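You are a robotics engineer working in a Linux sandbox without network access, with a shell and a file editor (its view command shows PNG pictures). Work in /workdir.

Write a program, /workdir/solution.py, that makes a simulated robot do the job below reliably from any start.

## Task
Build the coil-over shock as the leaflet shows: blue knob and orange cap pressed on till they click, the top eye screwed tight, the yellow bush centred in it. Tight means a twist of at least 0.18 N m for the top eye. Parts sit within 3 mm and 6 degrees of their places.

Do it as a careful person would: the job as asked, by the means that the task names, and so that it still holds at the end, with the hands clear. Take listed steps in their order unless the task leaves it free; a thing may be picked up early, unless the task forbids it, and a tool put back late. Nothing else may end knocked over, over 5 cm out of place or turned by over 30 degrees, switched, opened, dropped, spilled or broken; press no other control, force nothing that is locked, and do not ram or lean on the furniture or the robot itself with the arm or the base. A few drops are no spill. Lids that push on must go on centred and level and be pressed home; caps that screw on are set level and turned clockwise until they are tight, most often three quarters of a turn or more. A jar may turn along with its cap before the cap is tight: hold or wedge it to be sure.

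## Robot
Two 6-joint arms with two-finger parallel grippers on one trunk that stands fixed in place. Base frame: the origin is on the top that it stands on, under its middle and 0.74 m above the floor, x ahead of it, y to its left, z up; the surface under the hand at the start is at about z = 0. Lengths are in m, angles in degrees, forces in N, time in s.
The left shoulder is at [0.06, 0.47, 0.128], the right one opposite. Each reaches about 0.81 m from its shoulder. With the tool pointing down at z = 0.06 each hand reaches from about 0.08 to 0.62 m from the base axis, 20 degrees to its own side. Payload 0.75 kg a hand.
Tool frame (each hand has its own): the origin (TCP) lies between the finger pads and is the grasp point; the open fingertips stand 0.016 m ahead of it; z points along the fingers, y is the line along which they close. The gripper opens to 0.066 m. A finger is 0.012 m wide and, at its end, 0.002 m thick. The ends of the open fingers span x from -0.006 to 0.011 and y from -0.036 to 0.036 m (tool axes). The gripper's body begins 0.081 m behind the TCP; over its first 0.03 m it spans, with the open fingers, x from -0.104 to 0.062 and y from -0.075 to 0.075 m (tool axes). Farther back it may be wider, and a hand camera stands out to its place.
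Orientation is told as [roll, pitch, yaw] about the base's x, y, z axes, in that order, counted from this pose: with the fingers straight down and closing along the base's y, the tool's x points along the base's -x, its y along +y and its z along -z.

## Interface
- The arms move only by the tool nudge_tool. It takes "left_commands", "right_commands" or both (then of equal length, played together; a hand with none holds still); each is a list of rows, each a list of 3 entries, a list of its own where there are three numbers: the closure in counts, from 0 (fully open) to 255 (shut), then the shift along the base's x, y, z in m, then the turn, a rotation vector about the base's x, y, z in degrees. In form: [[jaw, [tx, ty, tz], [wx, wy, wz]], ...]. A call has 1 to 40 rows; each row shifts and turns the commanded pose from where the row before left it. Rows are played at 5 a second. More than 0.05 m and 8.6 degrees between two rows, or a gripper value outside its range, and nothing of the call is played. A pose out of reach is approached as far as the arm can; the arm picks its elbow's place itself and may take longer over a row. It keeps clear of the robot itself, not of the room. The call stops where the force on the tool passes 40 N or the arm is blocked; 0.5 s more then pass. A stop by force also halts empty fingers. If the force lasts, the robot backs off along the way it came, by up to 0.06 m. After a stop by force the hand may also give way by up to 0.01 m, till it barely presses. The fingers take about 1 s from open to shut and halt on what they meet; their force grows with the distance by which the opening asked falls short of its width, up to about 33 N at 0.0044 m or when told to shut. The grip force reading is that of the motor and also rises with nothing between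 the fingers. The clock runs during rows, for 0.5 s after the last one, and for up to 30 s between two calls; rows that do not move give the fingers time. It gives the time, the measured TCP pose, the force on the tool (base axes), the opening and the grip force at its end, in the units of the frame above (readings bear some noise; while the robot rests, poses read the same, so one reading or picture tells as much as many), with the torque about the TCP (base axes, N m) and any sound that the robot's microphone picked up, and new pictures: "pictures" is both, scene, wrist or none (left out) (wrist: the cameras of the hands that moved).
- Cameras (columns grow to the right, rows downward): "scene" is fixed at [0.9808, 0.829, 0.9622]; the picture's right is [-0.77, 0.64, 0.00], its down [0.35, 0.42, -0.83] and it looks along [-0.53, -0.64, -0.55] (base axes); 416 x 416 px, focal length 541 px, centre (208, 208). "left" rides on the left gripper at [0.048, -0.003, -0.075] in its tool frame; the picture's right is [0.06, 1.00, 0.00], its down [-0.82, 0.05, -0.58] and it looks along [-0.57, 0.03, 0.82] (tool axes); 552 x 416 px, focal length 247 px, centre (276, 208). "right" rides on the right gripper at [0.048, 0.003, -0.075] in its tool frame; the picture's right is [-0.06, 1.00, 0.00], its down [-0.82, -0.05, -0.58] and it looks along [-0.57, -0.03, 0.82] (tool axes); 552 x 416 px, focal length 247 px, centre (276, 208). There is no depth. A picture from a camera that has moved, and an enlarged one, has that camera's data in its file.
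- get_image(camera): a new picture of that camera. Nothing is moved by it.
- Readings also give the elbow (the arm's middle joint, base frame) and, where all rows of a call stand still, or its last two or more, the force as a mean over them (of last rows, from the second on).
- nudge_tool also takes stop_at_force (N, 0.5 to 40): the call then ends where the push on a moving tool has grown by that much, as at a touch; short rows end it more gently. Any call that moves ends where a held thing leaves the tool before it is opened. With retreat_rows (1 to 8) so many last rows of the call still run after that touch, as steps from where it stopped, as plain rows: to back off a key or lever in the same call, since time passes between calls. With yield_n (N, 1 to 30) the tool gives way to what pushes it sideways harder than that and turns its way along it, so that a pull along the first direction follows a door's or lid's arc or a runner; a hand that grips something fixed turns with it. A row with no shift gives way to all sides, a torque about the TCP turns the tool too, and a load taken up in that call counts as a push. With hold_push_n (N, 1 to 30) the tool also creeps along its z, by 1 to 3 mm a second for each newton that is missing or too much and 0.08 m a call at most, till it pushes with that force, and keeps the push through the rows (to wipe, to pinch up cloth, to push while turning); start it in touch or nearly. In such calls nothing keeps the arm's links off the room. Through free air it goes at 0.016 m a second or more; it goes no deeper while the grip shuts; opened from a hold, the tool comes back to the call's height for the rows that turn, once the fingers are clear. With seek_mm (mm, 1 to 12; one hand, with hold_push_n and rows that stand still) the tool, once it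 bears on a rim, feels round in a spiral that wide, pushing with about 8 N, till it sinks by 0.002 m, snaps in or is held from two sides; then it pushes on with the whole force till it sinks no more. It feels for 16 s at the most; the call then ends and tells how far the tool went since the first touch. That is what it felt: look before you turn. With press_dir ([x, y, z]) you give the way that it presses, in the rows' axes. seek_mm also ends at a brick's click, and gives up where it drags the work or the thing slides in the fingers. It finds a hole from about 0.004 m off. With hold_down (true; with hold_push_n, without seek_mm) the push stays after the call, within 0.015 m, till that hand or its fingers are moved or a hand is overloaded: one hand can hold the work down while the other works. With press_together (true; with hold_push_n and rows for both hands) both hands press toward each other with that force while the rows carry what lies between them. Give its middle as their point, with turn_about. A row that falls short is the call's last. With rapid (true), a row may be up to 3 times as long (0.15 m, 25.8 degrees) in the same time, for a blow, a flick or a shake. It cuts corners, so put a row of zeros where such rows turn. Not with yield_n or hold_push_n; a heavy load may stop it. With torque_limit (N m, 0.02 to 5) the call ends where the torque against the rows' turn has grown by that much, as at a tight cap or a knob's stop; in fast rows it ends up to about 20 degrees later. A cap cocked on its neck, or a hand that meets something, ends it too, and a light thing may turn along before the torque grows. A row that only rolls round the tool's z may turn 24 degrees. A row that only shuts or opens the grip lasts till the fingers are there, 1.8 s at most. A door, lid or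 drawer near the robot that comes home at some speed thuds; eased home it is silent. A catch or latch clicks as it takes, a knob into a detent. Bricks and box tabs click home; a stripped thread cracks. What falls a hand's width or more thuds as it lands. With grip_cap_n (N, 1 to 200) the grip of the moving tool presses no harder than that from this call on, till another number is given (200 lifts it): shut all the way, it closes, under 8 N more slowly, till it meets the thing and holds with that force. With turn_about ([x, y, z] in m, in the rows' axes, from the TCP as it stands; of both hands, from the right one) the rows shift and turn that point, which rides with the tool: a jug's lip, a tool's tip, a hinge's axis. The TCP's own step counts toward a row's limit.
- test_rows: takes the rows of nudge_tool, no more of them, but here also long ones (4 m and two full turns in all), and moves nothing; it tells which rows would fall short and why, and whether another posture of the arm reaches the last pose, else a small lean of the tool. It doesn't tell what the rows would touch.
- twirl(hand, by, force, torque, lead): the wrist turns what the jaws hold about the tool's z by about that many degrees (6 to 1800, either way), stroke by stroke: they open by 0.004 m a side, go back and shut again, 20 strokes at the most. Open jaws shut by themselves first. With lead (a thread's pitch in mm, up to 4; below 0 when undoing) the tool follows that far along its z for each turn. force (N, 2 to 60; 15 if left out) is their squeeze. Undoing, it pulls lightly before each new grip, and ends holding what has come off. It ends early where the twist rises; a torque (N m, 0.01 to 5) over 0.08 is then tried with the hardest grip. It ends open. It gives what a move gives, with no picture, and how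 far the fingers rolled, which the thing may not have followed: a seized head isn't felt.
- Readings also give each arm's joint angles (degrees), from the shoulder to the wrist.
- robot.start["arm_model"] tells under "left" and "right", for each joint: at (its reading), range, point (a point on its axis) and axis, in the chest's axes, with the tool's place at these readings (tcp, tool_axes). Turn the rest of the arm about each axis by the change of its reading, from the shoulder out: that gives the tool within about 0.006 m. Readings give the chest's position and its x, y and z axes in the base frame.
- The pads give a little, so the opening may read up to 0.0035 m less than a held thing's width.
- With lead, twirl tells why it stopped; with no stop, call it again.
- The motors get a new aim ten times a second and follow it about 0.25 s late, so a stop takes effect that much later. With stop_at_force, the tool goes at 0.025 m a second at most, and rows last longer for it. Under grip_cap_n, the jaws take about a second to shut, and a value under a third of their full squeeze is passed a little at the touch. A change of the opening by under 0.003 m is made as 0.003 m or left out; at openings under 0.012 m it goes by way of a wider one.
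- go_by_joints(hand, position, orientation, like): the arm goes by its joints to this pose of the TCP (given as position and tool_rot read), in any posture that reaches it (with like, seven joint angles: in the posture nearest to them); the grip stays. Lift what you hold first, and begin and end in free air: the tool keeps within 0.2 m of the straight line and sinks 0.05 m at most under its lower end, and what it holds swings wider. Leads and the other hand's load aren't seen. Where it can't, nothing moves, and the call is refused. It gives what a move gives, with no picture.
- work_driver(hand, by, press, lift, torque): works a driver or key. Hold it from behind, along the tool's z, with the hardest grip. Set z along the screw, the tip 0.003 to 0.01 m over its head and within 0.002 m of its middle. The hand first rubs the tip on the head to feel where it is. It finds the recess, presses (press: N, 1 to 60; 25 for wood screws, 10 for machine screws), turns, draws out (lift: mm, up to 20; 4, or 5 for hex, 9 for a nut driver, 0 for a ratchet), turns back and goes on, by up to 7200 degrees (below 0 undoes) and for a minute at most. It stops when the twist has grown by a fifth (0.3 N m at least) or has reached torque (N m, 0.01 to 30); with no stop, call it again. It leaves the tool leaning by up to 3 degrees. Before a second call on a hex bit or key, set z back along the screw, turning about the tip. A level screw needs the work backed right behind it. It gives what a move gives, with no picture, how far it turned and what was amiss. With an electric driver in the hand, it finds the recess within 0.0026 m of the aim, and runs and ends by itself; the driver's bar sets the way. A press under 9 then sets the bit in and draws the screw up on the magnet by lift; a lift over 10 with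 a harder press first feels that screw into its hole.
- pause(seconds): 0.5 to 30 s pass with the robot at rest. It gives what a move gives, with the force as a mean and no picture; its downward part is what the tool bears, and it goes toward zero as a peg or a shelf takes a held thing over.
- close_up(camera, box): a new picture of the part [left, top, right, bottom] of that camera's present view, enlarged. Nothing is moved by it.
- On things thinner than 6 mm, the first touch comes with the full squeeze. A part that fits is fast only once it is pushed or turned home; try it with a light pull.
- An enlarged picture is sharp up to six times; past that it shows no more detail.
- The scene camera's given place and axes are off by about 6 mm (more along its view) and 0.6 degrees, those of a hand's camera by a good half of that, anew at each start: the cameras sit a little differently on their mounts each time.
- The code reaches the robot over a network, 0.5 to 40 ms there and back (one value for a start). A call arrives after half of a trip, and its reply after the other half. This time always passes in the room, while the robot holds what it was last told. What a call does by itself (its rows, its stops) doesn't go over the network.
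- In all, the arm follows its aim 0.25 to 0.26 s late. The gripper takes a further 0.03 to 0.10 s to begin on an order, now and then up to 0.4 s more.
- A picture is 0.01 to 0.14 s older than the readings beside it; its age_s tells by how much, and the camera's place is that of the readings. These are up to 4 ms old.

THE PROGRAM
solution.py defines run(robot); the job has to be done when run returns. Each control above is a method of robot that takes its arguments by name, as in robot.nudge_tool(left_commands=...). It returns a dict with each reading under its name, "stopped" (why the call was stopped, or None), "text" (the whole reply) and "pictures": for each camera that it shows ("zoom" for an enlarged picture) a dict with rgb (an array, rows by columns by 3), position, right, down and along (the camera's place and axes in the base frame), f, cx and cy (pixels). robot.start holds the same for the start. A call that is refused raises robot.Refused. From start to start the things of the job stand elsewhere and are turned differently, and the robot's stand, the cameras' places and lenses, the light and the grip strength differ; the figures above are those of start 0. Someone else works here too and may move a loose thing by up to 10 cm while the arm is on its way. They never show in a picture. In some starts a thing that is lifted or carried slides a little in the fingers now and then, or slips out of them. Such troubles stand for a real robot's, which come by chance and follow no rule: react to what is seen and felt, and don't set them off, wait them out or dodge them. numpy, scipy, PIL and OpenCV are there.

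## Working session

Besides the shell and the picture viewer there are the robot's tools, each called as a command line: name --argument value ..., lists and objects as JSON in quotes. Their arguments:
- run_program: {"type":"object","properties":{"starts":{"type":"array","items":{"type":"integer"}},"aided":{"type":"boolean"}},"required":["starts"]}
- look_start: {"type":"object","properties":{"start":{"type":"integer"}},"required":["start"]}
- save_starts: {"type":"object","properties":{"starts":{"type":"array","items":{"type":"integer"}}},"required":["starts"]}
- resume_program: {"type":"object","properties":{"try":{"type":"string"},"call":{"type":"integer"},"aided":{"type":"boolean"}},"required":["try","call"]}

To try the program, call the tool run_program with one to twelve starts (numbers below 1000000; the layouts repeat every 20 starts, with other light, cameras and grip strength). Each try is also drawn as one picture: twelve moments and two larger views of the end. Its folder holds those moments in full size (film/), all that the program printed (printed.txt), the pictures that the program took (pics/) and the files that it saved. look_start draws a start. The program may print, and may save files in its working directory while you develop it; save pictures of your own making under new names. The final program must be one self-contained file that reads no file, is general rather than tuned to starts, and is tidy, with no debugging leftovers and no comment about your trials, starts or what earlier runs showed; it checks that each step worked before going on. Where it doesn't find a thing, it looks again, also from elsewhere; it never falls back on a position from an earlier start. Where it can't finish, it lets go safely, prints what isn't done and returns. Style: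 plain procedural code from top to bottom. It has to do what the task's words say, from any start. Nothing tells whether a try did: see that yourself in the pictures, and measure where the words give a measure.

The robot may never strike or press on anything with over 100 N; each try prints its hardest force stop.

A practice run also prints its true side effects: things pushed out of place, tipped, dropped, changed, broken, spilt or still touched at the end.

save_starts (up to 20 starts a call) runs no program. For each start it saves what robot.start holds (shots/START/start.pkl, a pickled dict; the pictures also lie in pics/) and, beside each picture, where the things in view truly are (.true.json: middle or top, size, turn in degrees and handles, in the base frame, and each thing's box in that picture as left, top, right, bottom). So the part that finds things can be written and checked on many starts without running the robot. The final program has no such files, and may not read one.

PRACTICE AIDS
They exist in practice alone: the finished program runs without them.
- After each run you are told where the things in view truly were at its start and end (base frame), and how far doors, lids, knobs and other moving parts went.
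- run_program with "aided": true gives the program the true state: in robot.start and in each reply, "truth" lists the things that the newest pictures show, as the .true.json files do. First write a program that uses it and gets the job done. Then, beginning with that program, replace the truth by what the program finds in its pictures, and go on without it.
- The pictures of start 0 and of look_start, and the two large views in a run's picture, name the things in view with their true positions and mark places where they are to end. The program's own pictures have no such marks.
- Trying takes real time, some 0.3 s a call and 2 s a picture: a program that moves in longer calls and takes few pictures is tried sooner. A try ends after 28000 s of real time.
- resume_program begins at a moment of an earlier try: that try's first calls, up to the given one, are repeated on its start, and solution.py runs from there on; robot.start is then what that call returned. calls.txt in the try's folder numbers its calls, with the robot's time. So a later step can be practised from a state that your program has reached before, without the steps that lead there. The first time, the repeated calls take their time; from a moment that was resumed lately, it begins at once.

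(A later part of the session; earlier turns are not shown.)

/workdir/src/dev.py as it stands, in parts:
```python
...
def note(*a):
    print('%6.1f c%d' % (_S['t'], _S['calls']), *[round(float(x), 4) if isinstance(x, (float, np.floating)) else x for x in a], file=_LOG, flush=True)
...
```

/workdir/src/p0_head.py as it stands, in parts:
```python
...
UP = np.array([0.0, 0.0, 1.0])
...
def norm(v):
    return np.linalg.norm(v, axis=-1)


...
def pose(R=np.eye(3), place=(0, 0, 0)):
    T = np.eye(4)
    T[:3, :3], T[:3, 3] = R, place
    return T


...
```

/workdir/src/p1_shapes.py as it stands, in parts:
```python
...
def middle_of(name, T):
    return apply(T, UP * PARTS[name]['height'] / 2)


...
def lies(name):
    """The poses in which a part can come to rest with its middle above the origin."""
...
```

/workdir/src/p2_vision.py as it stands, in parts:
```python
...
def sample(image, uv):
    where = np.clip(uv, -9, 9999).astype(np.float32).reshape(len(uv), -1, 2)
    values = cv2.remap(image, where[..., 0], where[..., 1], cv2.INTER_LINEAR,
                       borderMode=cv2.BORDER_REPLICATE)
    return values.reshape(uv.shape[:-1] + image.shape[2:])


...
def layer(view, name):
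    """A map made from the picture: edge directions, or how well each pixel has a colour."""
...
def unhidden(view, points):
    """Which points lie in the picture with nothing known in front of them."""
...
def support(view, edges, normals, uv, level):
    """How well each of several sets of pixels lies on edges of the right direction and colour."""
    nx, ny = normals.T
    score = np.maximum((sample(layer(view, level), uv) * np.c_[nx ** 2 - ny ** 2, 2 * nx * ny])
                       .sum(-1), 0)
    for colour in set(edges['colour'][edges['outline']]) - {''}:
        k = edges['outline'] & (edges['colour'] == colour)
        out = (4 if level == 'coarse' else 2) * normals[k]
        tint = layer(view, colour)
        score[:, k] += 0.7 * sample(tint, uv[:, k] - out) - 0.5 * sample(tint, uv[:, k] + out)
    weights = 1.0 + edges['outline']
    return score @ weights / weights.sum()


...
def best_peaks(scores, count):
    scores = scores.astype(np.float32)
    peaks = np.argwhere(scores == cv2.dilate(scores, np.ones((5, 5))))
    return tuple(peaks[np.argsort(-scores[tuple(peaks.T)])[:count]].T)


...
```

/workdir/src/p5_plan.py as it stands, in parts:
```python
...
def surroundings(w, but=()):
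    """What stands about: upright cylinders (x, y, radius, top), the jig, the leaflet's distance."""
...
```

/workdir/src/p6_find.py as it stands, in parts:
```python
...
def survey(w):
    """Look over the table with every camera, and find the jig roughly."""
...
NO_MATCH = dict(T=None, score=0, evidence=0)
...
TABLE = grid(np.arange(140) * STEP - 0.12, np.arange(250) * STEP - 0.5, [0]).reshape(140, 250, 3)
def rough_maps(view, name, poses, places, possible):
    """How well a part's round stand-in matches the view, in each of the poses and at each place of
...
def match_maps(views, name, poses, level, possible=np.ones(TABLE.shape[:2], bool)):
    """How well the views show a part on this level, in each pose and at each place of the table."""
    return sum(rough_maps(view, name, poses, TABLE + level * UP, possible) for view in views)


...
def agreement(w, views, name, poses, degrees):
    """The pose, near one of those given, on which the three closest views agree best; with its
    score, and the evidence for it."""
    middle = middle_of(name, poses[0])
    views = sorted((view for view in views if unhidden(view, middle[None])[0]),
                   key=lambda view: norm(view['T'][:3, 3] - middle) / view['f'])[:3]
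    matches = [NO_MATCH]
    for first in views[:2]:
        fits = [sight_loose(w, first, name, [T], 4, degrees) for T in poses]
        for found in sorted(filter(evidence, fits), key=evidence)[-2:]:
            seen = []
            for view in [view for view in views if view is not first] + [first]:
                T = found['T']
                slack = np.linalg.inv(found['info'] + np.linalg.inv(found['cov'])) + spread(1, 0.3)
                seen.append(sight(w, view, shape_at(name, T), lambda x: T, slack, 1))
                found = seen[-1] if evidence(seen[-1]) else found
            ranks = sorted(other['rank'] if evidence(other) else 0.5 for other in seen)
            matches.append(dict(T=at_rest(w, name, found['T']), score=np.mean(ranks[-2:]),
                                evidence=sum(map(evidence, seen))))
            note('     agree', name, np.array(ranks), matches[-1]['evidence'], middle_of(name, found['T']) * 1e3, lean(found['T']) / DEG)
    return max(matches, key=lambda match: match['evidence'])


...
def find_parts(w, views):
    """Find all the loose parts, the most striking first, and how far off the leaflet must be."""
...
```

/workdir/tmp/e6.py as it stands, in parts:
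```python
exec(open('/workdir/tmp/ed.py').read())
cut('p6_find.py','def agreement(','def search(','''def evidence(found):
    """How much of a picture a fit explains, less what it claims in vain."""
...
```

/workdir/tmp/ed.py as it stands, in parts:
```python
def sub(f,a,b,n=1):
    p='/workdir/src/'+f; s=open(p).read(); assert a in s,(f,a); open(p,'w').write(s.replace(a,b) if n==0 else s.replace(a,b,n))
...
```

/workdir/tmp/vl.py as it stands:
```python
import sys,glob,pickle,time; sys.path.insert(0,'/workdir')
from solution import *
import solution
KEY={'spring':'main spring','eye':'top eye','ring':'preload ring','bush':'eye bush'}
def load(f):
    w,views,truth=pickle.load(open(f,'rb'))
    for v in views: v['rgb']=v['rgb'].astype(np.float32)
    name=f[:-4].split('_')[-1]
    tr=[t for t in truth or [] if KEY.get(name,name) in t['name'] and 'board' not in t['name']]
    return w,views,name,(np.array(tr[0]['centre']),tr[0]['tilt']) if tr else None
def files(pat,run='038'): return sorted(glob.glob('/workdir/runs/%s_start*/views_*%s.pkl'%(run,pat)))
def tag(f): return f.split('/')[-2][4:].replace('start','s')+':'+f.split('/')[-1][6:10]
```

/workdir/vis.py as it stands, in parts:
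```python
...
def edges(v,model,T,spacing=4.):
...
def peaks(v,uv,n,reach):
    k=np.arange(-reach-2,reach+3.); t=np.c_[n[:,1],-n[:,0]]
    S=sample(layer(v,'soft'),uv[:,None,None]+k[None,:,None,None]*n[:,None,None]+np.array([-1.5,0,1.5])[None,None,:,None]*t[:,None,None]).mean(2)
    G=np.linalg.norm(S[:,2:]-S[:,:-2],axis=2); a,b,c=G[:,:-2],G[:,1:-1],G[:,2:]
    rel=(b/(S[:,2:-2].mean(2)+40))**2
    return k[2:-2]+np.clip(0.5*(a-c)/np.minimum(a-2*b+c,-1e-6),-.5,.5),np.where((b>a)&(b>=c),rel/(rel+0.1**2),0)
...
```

View /workdir/tmp/o.png

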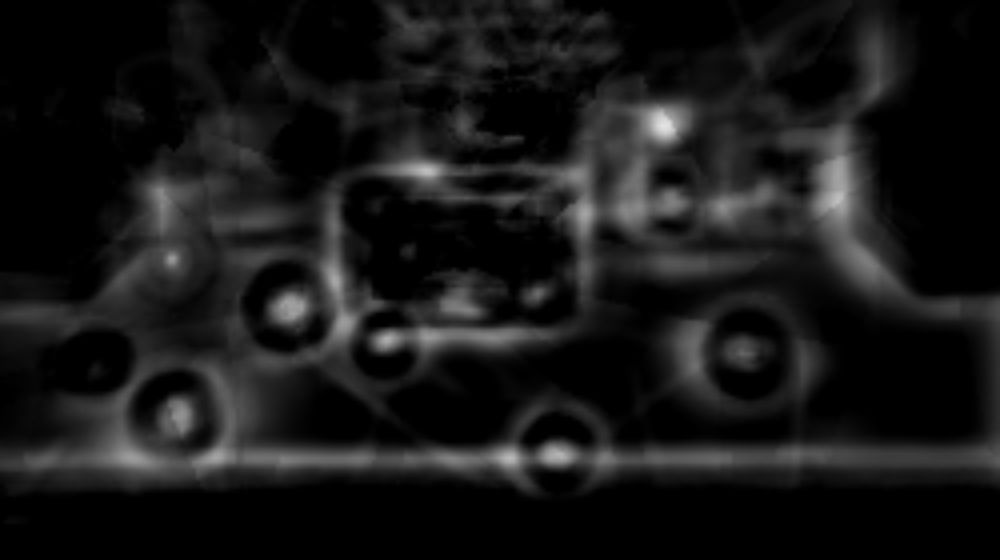

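```bash
cd /workdir && cat > tmp/t17.py <<'E'
exec(open('/workdir/tmp/vl.py').read())
base=solution.support
def variant(kind):
    def sup(view,edges,normals,uv,level):
        nx, ny = normals.T
        score = np.maximum((sample(layer(view, level), uv) * np.c_[nx ** 2 - ny ** 2, 2 * nx * ny]).sum(-1), 0)
        k=edges['outline']; out=4*normals[k]; tint=layer(view,'pale')
        if kind=='old': score[:,k]+=0.7*sample(tint,uv[:,k]-out)-0.5*sample(tint,uv[:,k]+out)
        if kind=='in': score[:,k]+=0.7*sample(tint,uv[:,k]-out)-0.5
        if kind=='mul':
            score[:,k]=(score[:,k]+0.2)*sample(tint,uv[:,k]-out)*sample(tint,uv[:,k]+out)
        wt=1.0+k
        return score@wt/wt.sum()
    return sup
fs=files('survey')+files('wide_perch')+files('wide_seat')
for f in fs:
    w,views,truth=pickle.load(open(f,'rb'))
    for v in views: v['rgb']=v['rgb'].astype(np.float32)
    name='seat' if 'seat' in f else 'perch'
    tr=[t for t in truth if name in t['name'] and 'board' not in t['name']]
    if not tr: continue
    P=np.array(tr[0]['centre']); out=[]
    if P[2]>0.02 or P[2]<0 or not any(unhidden(v,P[None])[0] for v in views): continue
    around=surroundings(w,[name]) if 'survey' not in f else None
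    others=np.array([t['centre'] for t in truth if name not in t['name'] and t.get('size',[1])[0]<0.08])
    for kind in ('old','in','mul'):
        solution.support=variant(kind)
        maps=np.array([rough_maps(v,name,[pose()],TABLE,np.ones(TABLE.shape[:2],bool))[0] for v in views])
        for agg in (1,2):
            S=(maps*abs(maps)**(agg-1)).sum(0)
            pk=[(TABLE[i,j],S[i,j]) for i,j in zip(*best_peaks(S,40)) if norm((others-TABLE[i,j])[:,:2]).min()>0.025]
            hit=[n for n,(p,s) in enumerate(pk) if norm((p-P)[:2])<0.009]
            out.append('%s%d #%s %.2f'%(kind,agg,hit[0] if hit else '-',pk[hit[0]][1]/max(s for n,(p,s) in enumerate(pk) if n not in hit) if hit else 0))
    print(tag(f),name,(P*1e3).round(),' | '.join(out),flush=True)
E
python3 tmp/t17.py
```

```text
s1:0027 perch [161. 201.   7.] old1 #0 1.10 | old2 #0 1.71 | in1 #0 1.33 | in2 #0 2.47 | mul1 #0 1.65 | mul2 #0 3.41
s17:0028 perch [ 136. -329.    7.] old1 #8 0.79 | old2 #0 1.08 | in1 #0 1.16 | in2 #0 2.35 | mul1 #0 1.11 | mul2 #0 2.56
s3:0027 perch [164. 316.   7.] old1 #1 0.99 | old2 #0 1.81 | in1 #0 1.32 | in2 #0 3.09 | mul1 #0 1.25 | mul2 #0 2.35
s6:0028 perch [ 142. -223.    7.] old1 #0 1.70 | old2 #0 3.05 | in1 #0 2.35 | in2 #0 6.01 | mul1 #0 3.01 | mul2 #0 8.68
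s17:1612 perch [ 136. -329.    7.] old1 #1 0.94 | old2 #0 1.37 | in1 #0 1.36 | in2 #0 3.55 | mul1 #0 1.73 | mul2 #0 3.53
s17:1636 perch [ 136. -329.    7.] old1 #- 0.00 | old2 #- 0.00 | in1 #30 0.30 | in2 #25 0.15 | mul1 #19 0.22 | mul2 #16 0.11
s17:1649 perch [ 136. -329.    7.] old1 #1 0.94 | old2 #0 1.41 | in1 #0 1.39 | in2 #0 3.81 | mul1 #0 1.76 | mul2 #0 3.67
s17:1663 perch [ 136. -329.    7.] old1 #- 0.00 | old2 #- 0.00 | in1 #29 0.33 | in2 #24 0.17 | mul1 #15 0.24 | mul2 #14 0.11
s17:1676 perch [ 136. -329.    7.] old1 #1 0.94 | old2 #0 1.39 | in1 #0 1.40 | in2 #0 3.61 | mul1 #0 1.72 | mul2 #0 3.50
s17:1690 perch [ 136. -329.    7.] old1 #- 0.00 | old2 #- 0.00 | in1 #32 0.28 | in2 #31 0.14 | mul1 #19 0.21 | mul2 #14 0.11
s17:1703 perch [ 136. -329.    7.] old1 #1 0.94 | old2 #0 1.35 | in1 #0 1.38 | in2 #0 3.56 | mul1 #0 1.71 | mul2 #0 3.41
s17:1717 perch [ 136. -329.    7.] old1 #- 0.00 | old2 #- 0.00 | in1 #28 0.32 | in2 #25 0.17 | mul1 #19 0.23 | mul2 #15 0.11
s3:1548 perch [146. 166.  14.] old1 #0 1.58 | old2 #0 2.31 | in1 #0 1.76 | in2 #0 3.00 | mul1 #- 0.00 | mul2 #- 0.00
s3:1592 perch [297. 277.   7.] old1 #0 2.15 | old2 #0 2.61 | in1 #0 2.87 | in2 #0 4.91 | mul1 #0 4.17 | mul2 #0 12.24
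s1:0408 seat [ 302. -185.    7.] old1 #0 2.65 | old2 #0 4.01 | in1 #0 2.59 | in2 #0 4.33 | mul1 #0 2.39 | mul2 #0 3.70
s1:0459 seat [  15. -148.    5.] old1 #0 2.07 | old2 #0 4.02 | in1 #0 2.23 | in2 #0 5.64 | mul1 #0 2.62 | mul2 #0 6.53
s1:0497 seat [  19. -150.    5.] old1 #0 2.39 | old2 #0 6.47 | in1 #0 2.63 | in2 #0 7.07 | mul1 #0 3.06 | mul2 #0 8.72
s17:0329 seat [252. 151.   5.] old1 #0 1.78 | old2 #0 3.19 | in1 #0 1.91 | in2 #0 3.62 | mul1 #0 2.10 | mul2 #0 4.30
s17:0368 seat [281. 150.   5.] old1 #0 1.96 | old2 #0 3.90 | in1 #0 2.15 | in2 #0 4.66 | mul1 #0 2.29 | mul2 #0 5.25
s3:0345 seat [ 273. -392.    5.] old1 #0 2.19 | old2 #0 5.16 | in1 #0 1.96 | in2 #0 4.92 | mul1 #0 2.07 | mul2 #0 5.23
```

```bash
cd /workdir && cat > tmp/e8.py <<'E'
exec(open('tmp/ed.py').read())
sub('src/p2_vision.py',"""        score[:, k] += 0.7 * sample(tint, uv[:, k] - out) - 0.5 * sample(tint, uv[:, k] + out)
""","""        like_table = colour == 'pale' and level == 'coarse'
        beyond = 1 if like_table else sample(tint, uv[:, k] + out)
        score[:, k] += 0.7 * sample(tint, uv[:, k] - out) - 0.5 * beyond
""")
E
cat tmp/ed.py; python3 tmp/e8.py; python3 build.py
cat > tmp/t17.py <<'E'
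exec(open('/workdir/tmp/vl.py').read())
import collections
fs=files('survey')+files('wide_*')
jobs=[]
for f in fs[int(sys.argv[1])::2]:
    for name in (('spring', 'cap', 'ring', 'helper', 'knob', 'cone', 'coupler', 'perch') if 'survey' in f else [f[:-4].split('_')[-1]]): jobs.append((f,name))
seen=set()
for f,name in jobs:
    w,views,truth=pickle.load(open(f,'rb'))
    for v in views: v['rgb']=v['rgb'].astype(np.float32)
    key=KEY.get(name,name)
    tr=[t for t in truth if key in t['name'] and 'board' not in t['name']]
    if not tr: continue
    P=np.array(tr[0]['centre']); out=[]
    k=(f.split('/')[-2],name,tuple((P*200).round()))
    if k in seen or P[2]>0.06 or P[2]<0 or sum(unhidden(v,P[None])[0] for v in views)<2: continue
    seen.add(k)
    others=np.array([t['centre'] for t in truth if key not in t['name'] and t.get('size',[1])[0]<0.08])
    maps=np.array([rough_maps(v,name,[pose()] if 'survey' in f else lies(name),TABLE,np.ones(TABLE.shape[:2],bool)) for v in views])
    rs=[]
    for agg in (1,2):
        S=(np.maximum((maps*abs(maps)**(agg-1)).sum(0),0)**(1/agg)).max(0)
        pk=[(TABLE[i,j],S[i,j]) for i,j in zip(*best_peaks(S,40)) if norm((others-TABLE[i,j])[:,:2]).min()>0.025]
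        hit=[n for n,(p,s) in enumerate(pk) if norm((p-P)[:2])<0.02]
        rs.append(pk[hit[0]][1]/max(s for n,(p,s) in enumerate(pk) if n not in hit) if hit else 0)
        out.append('#%s %.2f'%(hit[0] if hit else '-',rs[-1]))
    if min(rs)<1.3: print(tag(f),name,(P*1e3).round(),tr[0]['tilt'],' | '.join(out),flush=True)
print(len(seen))
E
(OMP_NUM_THREADS=1 python3 tmp/t17.py 0 > tmp/o1 2>&1 & OMP_NUM_THREADS=1 python3 tmp/t17.py 1 > tmp/o2 2>&1; wait); cat tmp/o1 tmp/o2
```

```text
def sub(f,a,b,n=1):
    p='/workdir/src/'+f; s=open(p).read(); assert a in s,(f,a); open(p,'w').write(s.replace(a,b) if n==0 else s.replace(a,b,n))
def cut(f,a,b,new):
    p='/workdir/src/'+f; s=open(p).read(); i=s.index(a); j=len(s) if b is None else s.index(b,i+1); open(p,'w').write(s[:i]+new+s[j:])
2305 lines; long: 
s1:0027 coupler [  36. -335.    9.] 0 #0 1.05 | #0 1.41
s1:0027 perch [161. 201.   7.] 0 #0 1.10 | #0 1.31
s3:0027 perch [164. 316.   7.] 0 #1 0.99 | #0 1.35
s17:1636 perch [ 136. -329.    7.] 0 #- 0.00 | #- 0.00
s3:0562 coupler [  32. -207.   28.] 90 #0 1.67 | #0 1.29
/workdir/tmp/t17.py:25: RuntimeWarning: divide by zero encountered in scalar divide
  rs.append(pk[hit[0]][1]/max(s for n,(p,s) in enumerate(pk) if n not in hit) if hit else 0)
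42
s17:0028 perch [ 136. -329.    7.] 0 #8 0.79 | #0 1.04
s17:0237 ring [231. -25.   6.] 180 #0 1.69 | #0 1.22
s17:1741 eye [ 67. 144.  25.] 81 #0 1.10 | #0 1.05
s3:0104 knob [ 30. 132.  12.] 89 #0 1.39 | #0 1.27
s3:1696 eye [ 115. -193.   24.] 0 #0 1.16 | #0 1.16
38Traceback (most recent call last):
  File "/workdir/tmp/e8.py", line 2, in <module>
    sub('src/p2_vision.py',"""        score[:, k] += 0.7 * sample(tint, uv[:, k] - out) - 0.5 * sample(tint, uv[:, k] + out)
    ~~~^^^^^^^^^^^^^^^^^^^^^^^^^^^^^^^^^^^^^^^^^^^^^^^^^^^^^^^^^^^^^^^^^^^^^^^^^^^^^^^^^^^^^^^^^^^^^^^^^^^^^^^^^^^^^^^^^^^^^
    ""","""        like_table = colour == 'pale' and level == 'coarse'
    ^^^^^^^^^^^^^^^^^^^^^^^^^^^^^^^^^^^^^^^^^^^^^^^^^^^^^^^^^^^^^^^^^^
            beyond = 1 if like_table else sample(tint, uv[:, k] + out)
            ^^^^^^^^^^^^^^^^^^^^^^^^^^^^^^^^^^^^^^^^^^^^^^^^^^^^^^^^^^
            score[:, k] += 0.7 * sample(tint, uv[:, k] - out) - 0.5 * beyond
            ^^^^^^^^^^^^^^^^^^^^^^^^^^^^^^^^^^^^^^^^^^^^^^^^^^^^^^^^^^^^^^^^
    """)
    ^^^^
  File "<string>", line 2, in sub
FileNotFoundError: [Errno 2] No such file or directory: '/workdir/src/src/p2_vision.py'
```

```bash
cd /workdir && cat > tmp/e8.py <<'E'
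exec(open('tmp/ed.py').read())
sub('p2_vision.py',"""        score[:, k] += 0.7 * sample(tint, uv[:, k] - out) - 0.5 * sample(tint, uv[:, k] + out)
""","""        like_table = colour == 'pale' and level == 'coarse'
        beyond = 1 if like_table else sample(tint, uv[:, k] + out)
        score[:, k] += 0.7 * sample(tint, uv[:, k] - out) - 0.5 * beyond
""")
sub('p6_find.py',"""    return sum(rough_maps(view, name, poses, TABLE + level * UP, possible) for view in views)
""","""    maps = (rough_maps(view, name, poses, TABLE + level * UP, possible) for view in views)
    return np.maximum(sum(scores * abs(scores) for scores in maps), 0) ** 0.5
""")
sub('p6_find.py',"""    matches = [NO_MATCH]
    for rough, near in peaks[:3]:
        if rough > 0.6 * peaks[0][0]:
            match = agreement(w, views, name, near, 8 * fallen)
            matches.append(dict(match, score=match['score'] - 0.3 * (1 - rough / peaks[0][0])))
            note('  candidate', name, middle_of(name, near[0]) * 1e3, rough, matches[-1]['score'])
    return max(matches, key=lambda match: match['score'])
""","""    best = NO_MATCH
    for rough, near in peaks[:7]:
        behind = 1 - rough / peaks[0][0]
        if behind < (0.25 if best['score'] > 1.1 else 0.5):
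            match = agreement(w, views, name, near, 8 * fallen)
            note('  candidate', name, middle_of(name, near[0]) * 1e3, rough, match['score'])
            if match['score'] - 0.3 * behind > best['score']:
                best = dict(match, score=match['score'] - 0.3 * behind)
    return best
""")
E
python3 tmp/e8.py; python3 build.py
cat > tmp/t18.py <<'E'
# replays find_parts on saved surveys
exec(open('/workdir/tmp/vl.py').read())
import re
L=[]
solution.note=lambda *a:L.append(a); solution.note_views=lambda *a:None
for f in sorted(glob.glob('/workdir/runs/%s_start*/views_*survey.pkl'%sys.argv[2]))[int(sys.argv[1])::2]:
    w,views,truth=pickle.load(open(f,'rb'))
    for v in views: v['rgb']=v['rgb'].astype(np.float32)
    L.clear(); t=time.time(); find_parts(w,views)
    out=[]
    for n,T in w['loose'].items():
        tr=[t for t in truth or [] if KEY.get(n,n) in t['name'] and 'board' not in t['name']]
        sc=[a[2] for a in L if a[0]=='found' and a[1]==n]
        out.append('%s %s %s'%(n[:4],'%.2f'%sc[0] if sc else '', '%.0f'%(norm((middle_of(n,T)-tr[0]['centre'])[:2])*1e3) if tr else '?'))
    print(tag(f),len(w['loose']),'%ds'%(time.time()-t),' | '.join(out),flush=True)
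E
(OMP_NUM_THREADS=1 python3 tmp/t18.py 0 038 > tmp/o1 2>&1 & OMP_NUM_THREADS=1 python3 tmp/t18.py 1 038 > tmp/o2 2>&1; wait); cat tmp/o1 tmp/o2
```

```text
2310 lines; long: 
s1:0027 12 20s seat  4 | pack  3 | eye  2 | bush  1 | spri 1.32 3 | cap 1.71 3 | ring 1.67 4 | help 1.46 3 | knob 1.64 4 | cone 1.46 3 | coup 1.30 2 | perc 1.40 5
s3:0027 12 20s seat  2 | pack  3 | eye  2 | bush  3 | spri 1.40 4 | cap 1.68 4 | ring 1.63 4 | help 1.50 4 | knob 1.70 4 | cone 1.44 4 | coup 1.60 3 | perc 1.55 5
s17:0028 12 21s seat  3 | pack  3 | eye  5 | bush  4 | spri 1.21 2 | cap 1.65 1 | ring 1.57 1 | help 1.52 1 | knob 1.62 1 | cone 1.35 1 | coup 1.61 1 | perc 1.52 1
s6:0028 12 20s seat  6 | pack  7 | eye  6 | bush  7 | spri 1.35 7 | cap 1.73 3 | ring 1.62 7 | help 1.49 7 | knob 1.65 6 | cone 1.40 8 | coup 1.56 3 | perc 1.45 6
```

```bash
cd /workdir && rm -f mode.txt resume.txt && python3 build.py && cat tmp/lg.sh tmp/slides.py
```

```text
2310 lines; long: 
#!/bin/bash
# usage: lg.sh run [regex] [width] [from-regex]
sed -n "/${4:-.}/,\$p" runs/$1*/log.txt | grep -E "${2:-REPLY|REFUSED|found again|set down|WIGGLE|FAILED|NO WAY}" | sed 's/np.float64//g; s/array//g; s/  */ /g; s/\[ /[/g; s/\([0-9]\.[0-9][0-9][0-9]\)[0-9]*/\1/g' | cut -c1-${3:-170}
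import glob,re,sys,numpy as np
for r in sorted(glob.glob('/workdir/runs/%s_start*'%sys.argv[1])):
    try: L=open(r+'/log.txt').read().split('\n')
    except: continue
    out=[];t0=0
    for l in L:
        if ' gripped ' in l: t0=float(l.split()[0]); nm=l.split()[3]
        m=re.search(r'(left|right) held (\w+) (OK|NO) sc(\S+) rk\S+ su\S+ n\d+ \[(.*)\]',l)
        if m:
            v=np.array(m.group(5).split(),float)
            if np.linalg.norm(v[:3])>3.2 or np.linalg.norm(v[3:5])>5 or m.group(3)=='NO': out.append('%s@%.0fs%s%s'%(m.group(2),float(l.split()[0])-t0,'' if m.group(3)=='OK' else 'NO',v[:5].round().astype(int).tolist()))
        if 'left the tool' in l: out.append('LOST %s@%.0fs'%(nm,float(l.split()[0])-t0))
        if 'found again' in l and 'False' not in l: out.append('found '+l.split()[4])
    print(r.split('/')[-1],' '.join(out).replace(', ',','))
```

run_program --starts '[45,21,61,63,64,67,69,71,75,76]'

```text
start 45: the program ran to its end; ended at 918 s after 672 calls; force stops 0; side effects: none; picture: runs/039_start45/film.png
truly, at the start (base frame, m): preload ring middle [0.023, 0.229, 0.006], turned -64.0 degrees; thrust seat middle [0.274, -0.269, 0.027], turned -109.0 degrees; helper spring middle [0.194, 0.127, 0.014], turned -63.0 degrees; spring coupler middle [0.012, -0.337, 0.009], turned -103.0 degrees; travel packer middle [0.202, -0.243, 0.025], turned -109.0 degrees; bump cone middle [0.142, 0.311, 0.015], turned -64.0 degrees; main spring middle [0.231, 0.246, 0.051], turned -90.0 degrees; top perch middle [0.153, 0.234, 0.007], turned -77.0 degrees; eye bush middle [0.179, -0.341, 0.032], turned -109.0 degrees; body cap middle [-0.004, -0.209, 0.006], turned -111.0 degrees; top eye middle [0.255, -0.368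, 0.046], turned -109.0 degrees; adjuster knob middle [0.044, 0.082, 0.008], turned -101.0 degrees; spring board middle [0.229, -0.306, 0.014], turned -109.0 degrees; leaflet middle [0.483, -0.031, 0.133], turned -97.0 degrees
truly, at the end (base frame, m): preload ring middle [0.17, -0.01, 0.088], turned 84.0 degrees; thrust seat middle [0.17, -0.01, 0.098], turned 10.0 degrees; helper spring middle [0.171, -0.009, 0.112], turned 55.0 degrees; spring coupler middle [0.17, -0.01, 0.13], turned -172.0 degrees; travel packer middle [0.17, -0.01, 0.18], turned 10.0 degrees; bump cone middle [0.17, -0.01, 0.197], turned 173.0 degrees; main spring middle [0.171, -0.01, 0.185], turned -110.0 degrees; top perch middle [0.17, -0.01, 0.237], turned -84.0 degrees; eye bush middle [0.17, -0.01, 0.274], turned -173.0 degrees; body cap middle [0.17, -0.01, 0.171], turned 67.0 degrees; top eye middle [0.17, -0.01, 0.267], turned 6.0 degrees; adjuster knob middle [0.17, -0.095, 0.13], turned -118.0 degrees; spring board middle [0.229, -0.306, 0.014], turned -109.0 degrees
The shock is built.

start 21: the program ran to its end; ended at 883 s after 656 calls; force stops 0; side effects: none; picture: runs/039_start21/film.png
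truly, at the start (base frame, m): preload ring middle [0.023, 0.236, 0.006], turned -74.0 degrees; thrust seat middle [0.288, -0.255, 0.027], turned -94.0 degrees; helper spring middle [0.103, 0.076, 0.014], turned -70.0 degrees; spring coupler middle [0.036, -0.335, 0.009], turned -103.0 degrees; travel packer middle [0.213, -0.249, 0.025], turned -94.0 degrees; bump cone middle [0.177, 0.298, 0.015], turned -101.0 degrees; main spring middle [0.278, 0.146, 0.051], turned -129.0 degrees; top perch middle [0.161, 0.201, 0.007], turned -119.0 degrees; eye bush middle [0.216, -0.349, 0.032], turned -94.0 degrees; body cap middle [0.131, -0.217, 0.006], turned -110.0 degrees; top eye middle [0.296, -0.356, 0.046], turned -94.0 degrees; adjuster knob middle [0.022, 0.154, 0.008], turned -61.0 degrees; spring board middle [0.255, -0.302, 0.014], turned -94.0 degrees; leaflet middle [0.484, -0.042, 0.133], turned -85.0 degrees
truly, at the end (base frame, m): preload ring middle [0.17, -0.01, 0.088], turned 84.0 degrees; thrust seat middle [0.17, -0.01, 0.098], turned 85.0 degrees; helper spring middle [0.169, -0.01, 0.112], turned -67.0 degrees; spring coupler middle [0.17, -0.01, 0.13], turned -154.0 degrees; travel packer middle [0.17, -0.01, 0.18], turned -27.0 degrees; bump cone middle [0.17, -0.01, 0.197], turned 13.0 degrees; main spring middle [0.171, -0.009, 0.185], turned -153.0 degrees; top perch middle [0.17, -0.01, 0.237], turned -129.0 degrees; eye bush middle [0.17, -0.01, 0.274], turned -111.0 degrees; body cap middle [0.17, -0.01, 0.171], turned -24.0 degrees; top eye middle [0.17, -0.01, 0.267], turned 69.0 degrees; adjuster knob middle [0.17, -0.095, 0.13], turned -112.0 degrees; spring board middle [0.255, -0.302, 0.014], turned -94.0 degrees
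The shock is built.

start 61: the program ran to its end; ended at 880 s after 661 calls; force stops 0; side effects: none; picture: runs/039_start61/film.png
truly, at the start (base frame, m): preload ring middle [0.023, 0.236, 0.006], turned -74.0 degrees; thrust seat middle [0.288, -0.255, 0.027], turned -94.0 degrees; helper spring middle [0.103, 0.076, 0.014], turned -70.0 degrees; spring coupler middle [0.036, -0.335, 0.009], turned -103.0 degrees; travel packer middle [0.213, -0.249, 0.025], turned -94.0 degrees; bump cone middle [0.177, 0.298, 0.015], turned -101.0 degrees; main spring middle [0.278, 0.146, 0.051], turned -129.0 degrees; top perch middle [0.161, 0.201, 0.007], turned -119.0 degrees; eye bush middle [0.216, -0.349, 0.032], turned -94.0 degrees; body cap middle [0.131, -0.217, 0.006], turned -110.0 degrees; top eye middle [0.296, -0.356, 0.046], turned -94.0 degrees; adjuster knob middle [0.022, 0.154, 0.008], turned -61.0 degrees; spring board middle [0.255, -0.302, 0.014], turned -94.0 degrees; leaflet middle [0.484, -0.042, 0.133], turned -85.0 degrees
truly, at the end (base frame, m): preload ring middle [0.17, -0.01, 0.088], turned 51.0 degrees; thrust seat middle [0.17, -0.01, 0.098], turned 68.0 degrees; helper spring middle [0.17, -0.01, 0.112], turned -70.0 degrees; spring coupler middle [0.17, -0.01, 0.13], turned -66.0 degrees; bump cone middle [0.17, -0.01, 0.197], turned -39.0 degrees; main spring middle [0.171, -0.011, 0.185], turned -153.0 degrees; top perch middle [0.17, -0.01, 0.237], turned -127.0 degrees; eye bush middle [0.17, -0.01, 0.274], turned 157.0 degrees; body cap middle [0.17, -0.01, 0.171], turned 8.0 degrees; top eye middle [0.17, -0.01, 0.267], turned -23.0 degrees; adjuster knob middle [0.17, -0.095, 0.13], turned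 -122.0 degrees; spring board middle [0.254, -0.303, 0.014], turned -94.0 degrees
The shock is built.

start 63: the program ran to its end; ended at 440 s after 358 calls; force stops 0; side effects: none; picture: runs/039_start63/film.png
truly, at the start (base frame, m): preload ring middle [0.166, 0.216, 0.006], turned -54.0 degrees; thrust seat middle [0.25, -0.12, 0.027], turned -81.0 degrees; helper spring middle [0.275, 0.116, 0.014], turned -81.0 degrees; spring coupler middle [0.003, -0.236, 0.009], turned -123.0 degrees; travel packer middle [0.175, -0.132, 0.025], turned -81.0 degrees; bump cone middle [0.19, 0.418, 0.015], turned -126.0 degrees; main spring middle [0.303, 0.266, 0.051], turned -96.0 degrees; top perch middle [0.164, 0.316, 0.007], turned -104.0 degrees; eye bush middle [0.202, -0.229, 0.032], turned -81.0 degrees; body cap middle [0.028, -0.133, 0.006], turned -94.0 degrees; top eye middle [0.281, -0.216, 0.046], turned -81.0 degrees; leaflet middle [0.48, 0.054, 0.133], turned -95.0 degrees; spring board middle [0.228, -0.174, 0.014], turned -81.0 degrees
truly, at the end (base frame, m): preload ring middle [0.17, 0.088, 0.163], turned -154.0 degrees; thrust seat middle [0.25, -0.12, 0.027], turned -81.0 degrees; helper spring middle [0.275, 0.116, 0.014], turned -81.0 degrees; spring coupler middle [0.003, -0.236, 0.009], turned -123.0 degrees; travel packer middle [0.175, -0.132, 0.025], turned -81.0 degrees; bump cone middle [0.19, 0.418, 0.015], turned -126.0 degrees; main spring middle [0.303, 0.266, 0.051], turned -96.0 degrees; top perch middle [0.164, 0.316, 0.007], turned -104.0 degrees; eye bush middle [0.202, -0.229, 0.032], turned -81.0 degrees; body cap middle [0.028, -0.133, 0.006], turned -94.0 degrees; top eye middle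 [0.281, -0.216, 0.046], turned -81.0 degrees; adjuster knob middle [0.17, 0.005, 0.13], turned -151.0 degrees; spring board middle [0.228, -0.174, 0.014], turned -81.0 degrees
Not done: ring, seat, helper, coupler, cap, packer, cone, spring, perch, eye, bush

start 64: the program ran to its end; ended at 845 s after 631 calls; force stops 0; side effects: none; picture: runs/039_start64/film.png
truly, at the start (base frame, m): preload ring middle [0.227, -0.385, 0.006], turned 98.0 degrees; helper spring middle [0.173, -0.185, 0.014], turned 112.0 degrees; spring coupler middle [0.213, 0.246, 0.009], turned 111.0 degrees; bump cone middle [0.273, -0.315, 0.015], turned 122.0 degrees; main spring middle [-0.005, -0.226, 0.051], turned 78.0 degrees; top perch middle [0.114, -0.311, 0.007], turned 75.0 degrees; eye bush middle [0.101, 0.28, 0.032], turned 73.0 degrees; body cap middle [0.232, 0.145, 0.006], turned 76.0 degrees; top eye middle [0.024, 0.303, 0.046], turned 73.0 degrees; adjuster knob middle [0.327, -0.184, 0.008], turned 56.0 degrees
truly, at the end (base frame, m): preload ring middle [0.13, -0.09, 0.088], turned 31.0 degrees; thrust seat middle [0.13, -0.09, 0.098], turned -131.0 degrees; helper spring middle [0.129, -0.09, 0.112], turned 27.0 degrees; spring coupler middle [0.13, -0.09, 0.13], turned -140.0 degrees; travel packer middle [0.13, -0.09, 0.18], turned 74.0 degrees; bump cone middle [0.13, -0.09, 0.197], turned -47.0 degrees; main spring middle [0.13, -0.091, 0.185], turned 50.0 degrees; top perch middle [0.13, -0.09, 0.237], turned -170.0 degrees; eye bush middle [0.13, -0.09, 0.274], turned 177.0 degrees; body cap middle [0.13, -0.09, 0.171], turned 59.0 degrees; top eye middle [0.13, -0.09, 0.267], turned -3.0 degrees; adjuster knob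 middle [0.13, -0.005, 0.13], turned 64.0 degrees
The shock is built.

start 67: the program ran to its end; ended at 887 s after 677 calls; force stops 0; side effects: none; picture: runs/039_start67/film.png
truly, at the start (base frame, m): preload ring middle [0.024, 0.302, 0.006], turned -63.0 degrees; thrust seat middle [0.227, -0.191, 0.027], turned -91.0 degrees; helper spring middle [0.147, 0.172, 0.014], turned -70.0 degrees; spring coupler middle [0.054, -0.278, 0.009], turned -78.0 degrees; bump cone middle [0.265, 0.311, 0.015], turned -122.0 degrees; main spring middle [0.265, 0.203, 0.051], turned -109.0 degrees; top perch middle [0.178, 0.265, 0.007], turned -88.0 degrees; body cap middle [0.003, -0.156, 0.006], turned -97.0 degrees; top eye middle [0.24, -0.291, 0.046], turned -91.0 degrees; adjuster knob middle [0.037, 0.102, 0.008], turned -127.0 degrees; leaflet middle [0.465, 0.121, 0.133], turned -84.0 degrees; spring board middle [0.196, -0.24, 0.014], turned -91.0 degrees
truly, at the end (base frame, m): preload ring middle [0.17, 0.04, 0.088], turned -161.0 degrees; thrust seat middle [0.17, 0.04, 0.098], turned 10.0 degrees; helper spring middle [0.17, 0.041, 0.112], turned -157.0 degrees; spring coupler middle [0.17, 0.04, 0.13], turned 9.0 degrees; bump cone middle [0.17, 0.04, 0.197], turned -95.0 degrees; main spring middle [0.17, 0.04, 0.185], turned -134.0 degrees; top perch middle [0.17, 0.04, 0.237], turned -109.0 degrees; eye bush middle [0.17, 0.04, 0.274], turned 44.0 degrees; body cap middle [0.17, 0.04, 0.171], turned -7.0 degrees; top eye middle [0.17, 0.04, 0.267], turned 44.0 degrees; adjuster knob middle [0.17, -0.045, 0.13], turned -176.0 degrees; spring board middle [0.196, -0.241, 0.014], turned -91.0 degrees
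The shock is built.

start 69: the program ran to its end; ended at 840 s after 624 calls; force stops 0; side effects: none; picture: runs/039_start69/film.png
truly, at the start (base frame, m): preload ring middle [0.263, -0.304, 0.006], turned 95.0 degrees; thrust seat middle [0.099, 0.181, 0.027], turned 110.0 degrees; helper spring middle [0.289, -0.116, 0.014], turned 61.0 degrees; spring coupler middle [0.366, 0.237, 0.009], turned 99.0 degrees; travel packer middle [0.171, 0.207, 0.025], turned 110.0 degrees; bump cone middle [0.204, -0.394, 0.015], turned 85.0 degrees; main spring middle [0.079, -0.195, 0.051], turned 80.0 degrees; top perch middle [0.178, -0.29, 0.007], turned 116.0 degrees; eye bush middle [0.125, 0.297, 0.032], turned 110.0 degrees; body cap middle [0.256, 0.151, 0.006], turned 122.0 degrees; top eye middle [0.05, 0.269, 0.046], turned 110.0 degrees; adjuster knob middle [0.171, -0.121, 0.008], turned 77.0 degrees; spring board middle [0.11, 0.238, 0.014], turned 110.0 degrees
truly, at the end (base frame, m): preload ring middle [0.18, -0.04, 0.088], turned -75.0 degrees; thrust seat middle [0.18, -0.04, 0.098], turned 4.0 degrees; helper spring middle [0.179, -0.04, 0.112], turned 78.0 degrees; spring coupler middle [0.18, -0.04, 0.13], turned 55.0 degrees; bump cone middle [0.18, -0.04, 0.197], turned -110.0 degrees; main spring middle [0.179, -0.039, 0.185], turned 66.0 degrees; top perch middle [0.18, -0.04, 0.237], turned 67.0 degrees; eye bush middle [0.18, -0.041, 0.274], turned -178.0 degrees; body cap middle [0.18, -0.04, 0.171], turned 101.0 degrees; top eye middle [0.18, -0.04, 0.267], turned -178.0 degrees; adjuster knob middle [0.18, 0.045, 0.13], turned 34.0 degrees; spring board middle [0.11, 0.239, 0.014], turned 110.0 degrees
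The shock is built.

start 71: the program ran to its end; ended at 910 s after 682 calls; force stops 0; side effects: none; picture: runs/039_start71/film.png
truly, at the start (base frame, m): preload ring middle [0.029, 0.271, 0.006], turned -119.0 degrees; thrust seat middle [0.264, -0.255, 0.027], turned -72.0 degrees; helper spring middle [0.18, 0.141, 0.014], turned -81.0 degrees; spring coupler middle [0.022, -0.32, 0.009], turned -85.0 degrees; travel packer middle [0.192, -0.279, 0.025], turned -72.0 degrees; bump cone middle [0.041, 0.192, 0.015], turned -121.0 degrees; main spring middle [0.287, 0.143, 0.051], turned -81.0 degrees; top perch middle [0.272, 0.239, 0.007], turned -69.0 degrees; eye bush middle [0.234, -0.37, 0.032], turned -72.0 degrees; body cap middle [0.018, -0.171, 0.006], turned -107.0 degrees; top eye middle [0.31, -0.345, 0.046], turned -72.0 degrees; adjuster knob middle [0.146, 0.199, 0.008], turned -84.0 degrees; leaflet middle [0.485, -0.046, 0.133], turned -90.0 degrees; spring board middle [0.251, -0.312, 0.014], turned -72.0 degrees
truly, at the end (base frame, m): preload ring middle [0.17, -0.01, 0.088], turned 164.0 degrees; thrust seat middle [0.17, -0.01, 0.098], turned 99.0 degrees; helper spring middle [0.171, -0.01, 0.112], turned -87.0 degrees; spring coupler middle [0.17, -0.01, 0.13], turned 115.0 degrees; travel packer middle [0.17, -0.01, 0.18], turned 176.0 degrees; bump cone middle [0.17, -0.01, 0.197], turned 36.0 degrees; main spring middle [0.17, -0.009, 0.185], turned -97.0 degrees; top perch middle [0.17, -0.01, 0.237], turned -102.0 degrees; eye bush middle [0.17, -0.01, 0.274], turned -24.0 degrees; body cap middle [0.17, -0.01, 0.171], turned 13.0 degrees; top eye middle [0.17, -0.01, 0.267], turned -24.0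 degrees; adjuster knob middle [0.17, -0.095, 0.13], turned -90.0 degrees; spring board middle [0.251, -0.311, 0.014], turned -72.0 degrees
The shock is built.

start 75: the program ran to its end; ended at 973 s after 727 calls; force stops 0; side effects: none; picture: runs/039_start75/film.png
truly, at the start (base frame, m): preload ring middle [0.047, 0.227, 0.006], turned -86.0 degrees; thrust seat middle [0.24, -0.263, 0.027], turned -74.0 degrees; helper spring middle [0.224, 0.101, 0.014], turned -85.0 degrees; spring coupler middle [0.036, -0.323, 0.009], turned -58.0 degrees; travel packer middle [0.167, -0.284, 0.025], turned -74.0 degrees; bump cone middle [0.121, 0.327, 0.015], turned -100.0 degrees; main spring middle [0.228, 0.263, 0.051], turned -92.0 degrees; top perch middle [0.145, 0.225, 0.007], turned -63.0 degrees; eye bush middle [0.205, -0.377, 0.032], turned -74.0 degrees; body cap middle [0.073, -0.186, 0.006], turned -76.0 degrees; top eye middle [0.282, -0.354, 0.046], turned -74.0 degrees; adjuster knob middle [0.125, 0.129, 0.008], turned -124.0 degrees; leaflet middle [0.411, 0.064, 0.133], turned -85.0 degrees; spring board middle [0.225, -0.319, 0.014], turned -74.0 degrees
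truly, at the end (base frame, m): preload ring middle [0.17, -0.01, 0.088], turned 50.0 degrees; thrust seat middle [0.17, -0.01, 0.098], turned 99.0 degrees; helper spring middle [0.17, -0.009, 0.112], turned 21.0 degrees; spring coupler middle [0.17, -0.01, 0.13], turned 164.0 degrees; travel packer middle [0.17, -0.01, 0.18], turned 86.0 degrees; bump cone middle [0.17, -0.01, 0.197], turned 125.0 degrees; main spring middle [0.171, -0.01, 0.185], turned -113.0 degrees; top perch middle [0.17, -0.01, 0.237], turned -73.0 degrees; eye bush middle [0.171, -0.01, 0.274], turned -67.0 degrees; body cap middle [0.17, -0.01, 0.171], turned -88.0 degrees; top eye middle [0.17, -0.01, 0.267], turned -67.0 degrees; adjuster knob middle [0.17, -0.095, 0.13], turned -130.0 degrees; spring board middle [0.225, -0.319, 0.014], turned -74.0 degrees
The shock is built.

start 76: the program ran to its end; ended at 1223 s after 862 calls; force stops 0; side effects: none; picture: runs/039_start76/film.png
truly, at the start (base frame, m): preload ring middle [0.204, -0.348, 0.006], turned 83.0 degrees; thrust seat middle [0.016, 0.187, 0.027], turned 98.0 degrees; helper spring middle [0.224, -0.179, 0.014], turned 95.0 degrees; spring coupler middle [0.313, 0.197, 0.009], turned 101.0 degrees; travel packer middle [0.091, 0.198, 0.025], turned 98.0 degrees; bump cone middle [0.088, -0.344, 0.015], turned 97.0 degrees; main spring middle [0.061, -0.242, 0.051], turned 104.0 degrees; top perch middle [0.163, -0.267, 0.007], turned 79.0 degrees; eye bush middle [0.067, 0.295, 0.032], turned 98.0 degrees; body cap middle [0.307, 0.107, 0.006], turned 77.0 degrees; top eye middle [-0.013, 0.284, 0.046], turned 98.0 degrees; adjuster knob middle [0.309, -0.174, 0.008], turned 68.0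 degrees
truly, at the end (base frame, m): preload ring middle [0.13, -0.09, 0.088], turned -121.0 degrees; thrust seat middle [0.13, -0.09, 0.098], turned -151.0 degrees; helper spring middle [0.129, -0.089, 0.112], turned -30.0 degrees; spring coupler middle [0.13, -0.09, 0.13], turned 61.0 degrees; travel packer middle [0.13, -0.09, 0.18], turned 98.0 degrees; bump cone middle [0.13, -0.09, 0.197], turned -124.0 degrees; main spring middle [0.13, -0.089, 0.185], turned 77.0 degrees; top perch middle [0.13, -0.09, 0.237], turned 58.0 degrees; eye bush middle [0.13, -0.09, 0.274], turned 164.0 degrees; body cap middle [0.13, -0.09, 0.171], turned 50.0 degrees; top eye middle [0.13, -0.09, 0.267], turned 164.0 degrees; adjuster knob middle [0.13, -0.005, 0.13], turned 61.0 degrees
The shock is built.
```

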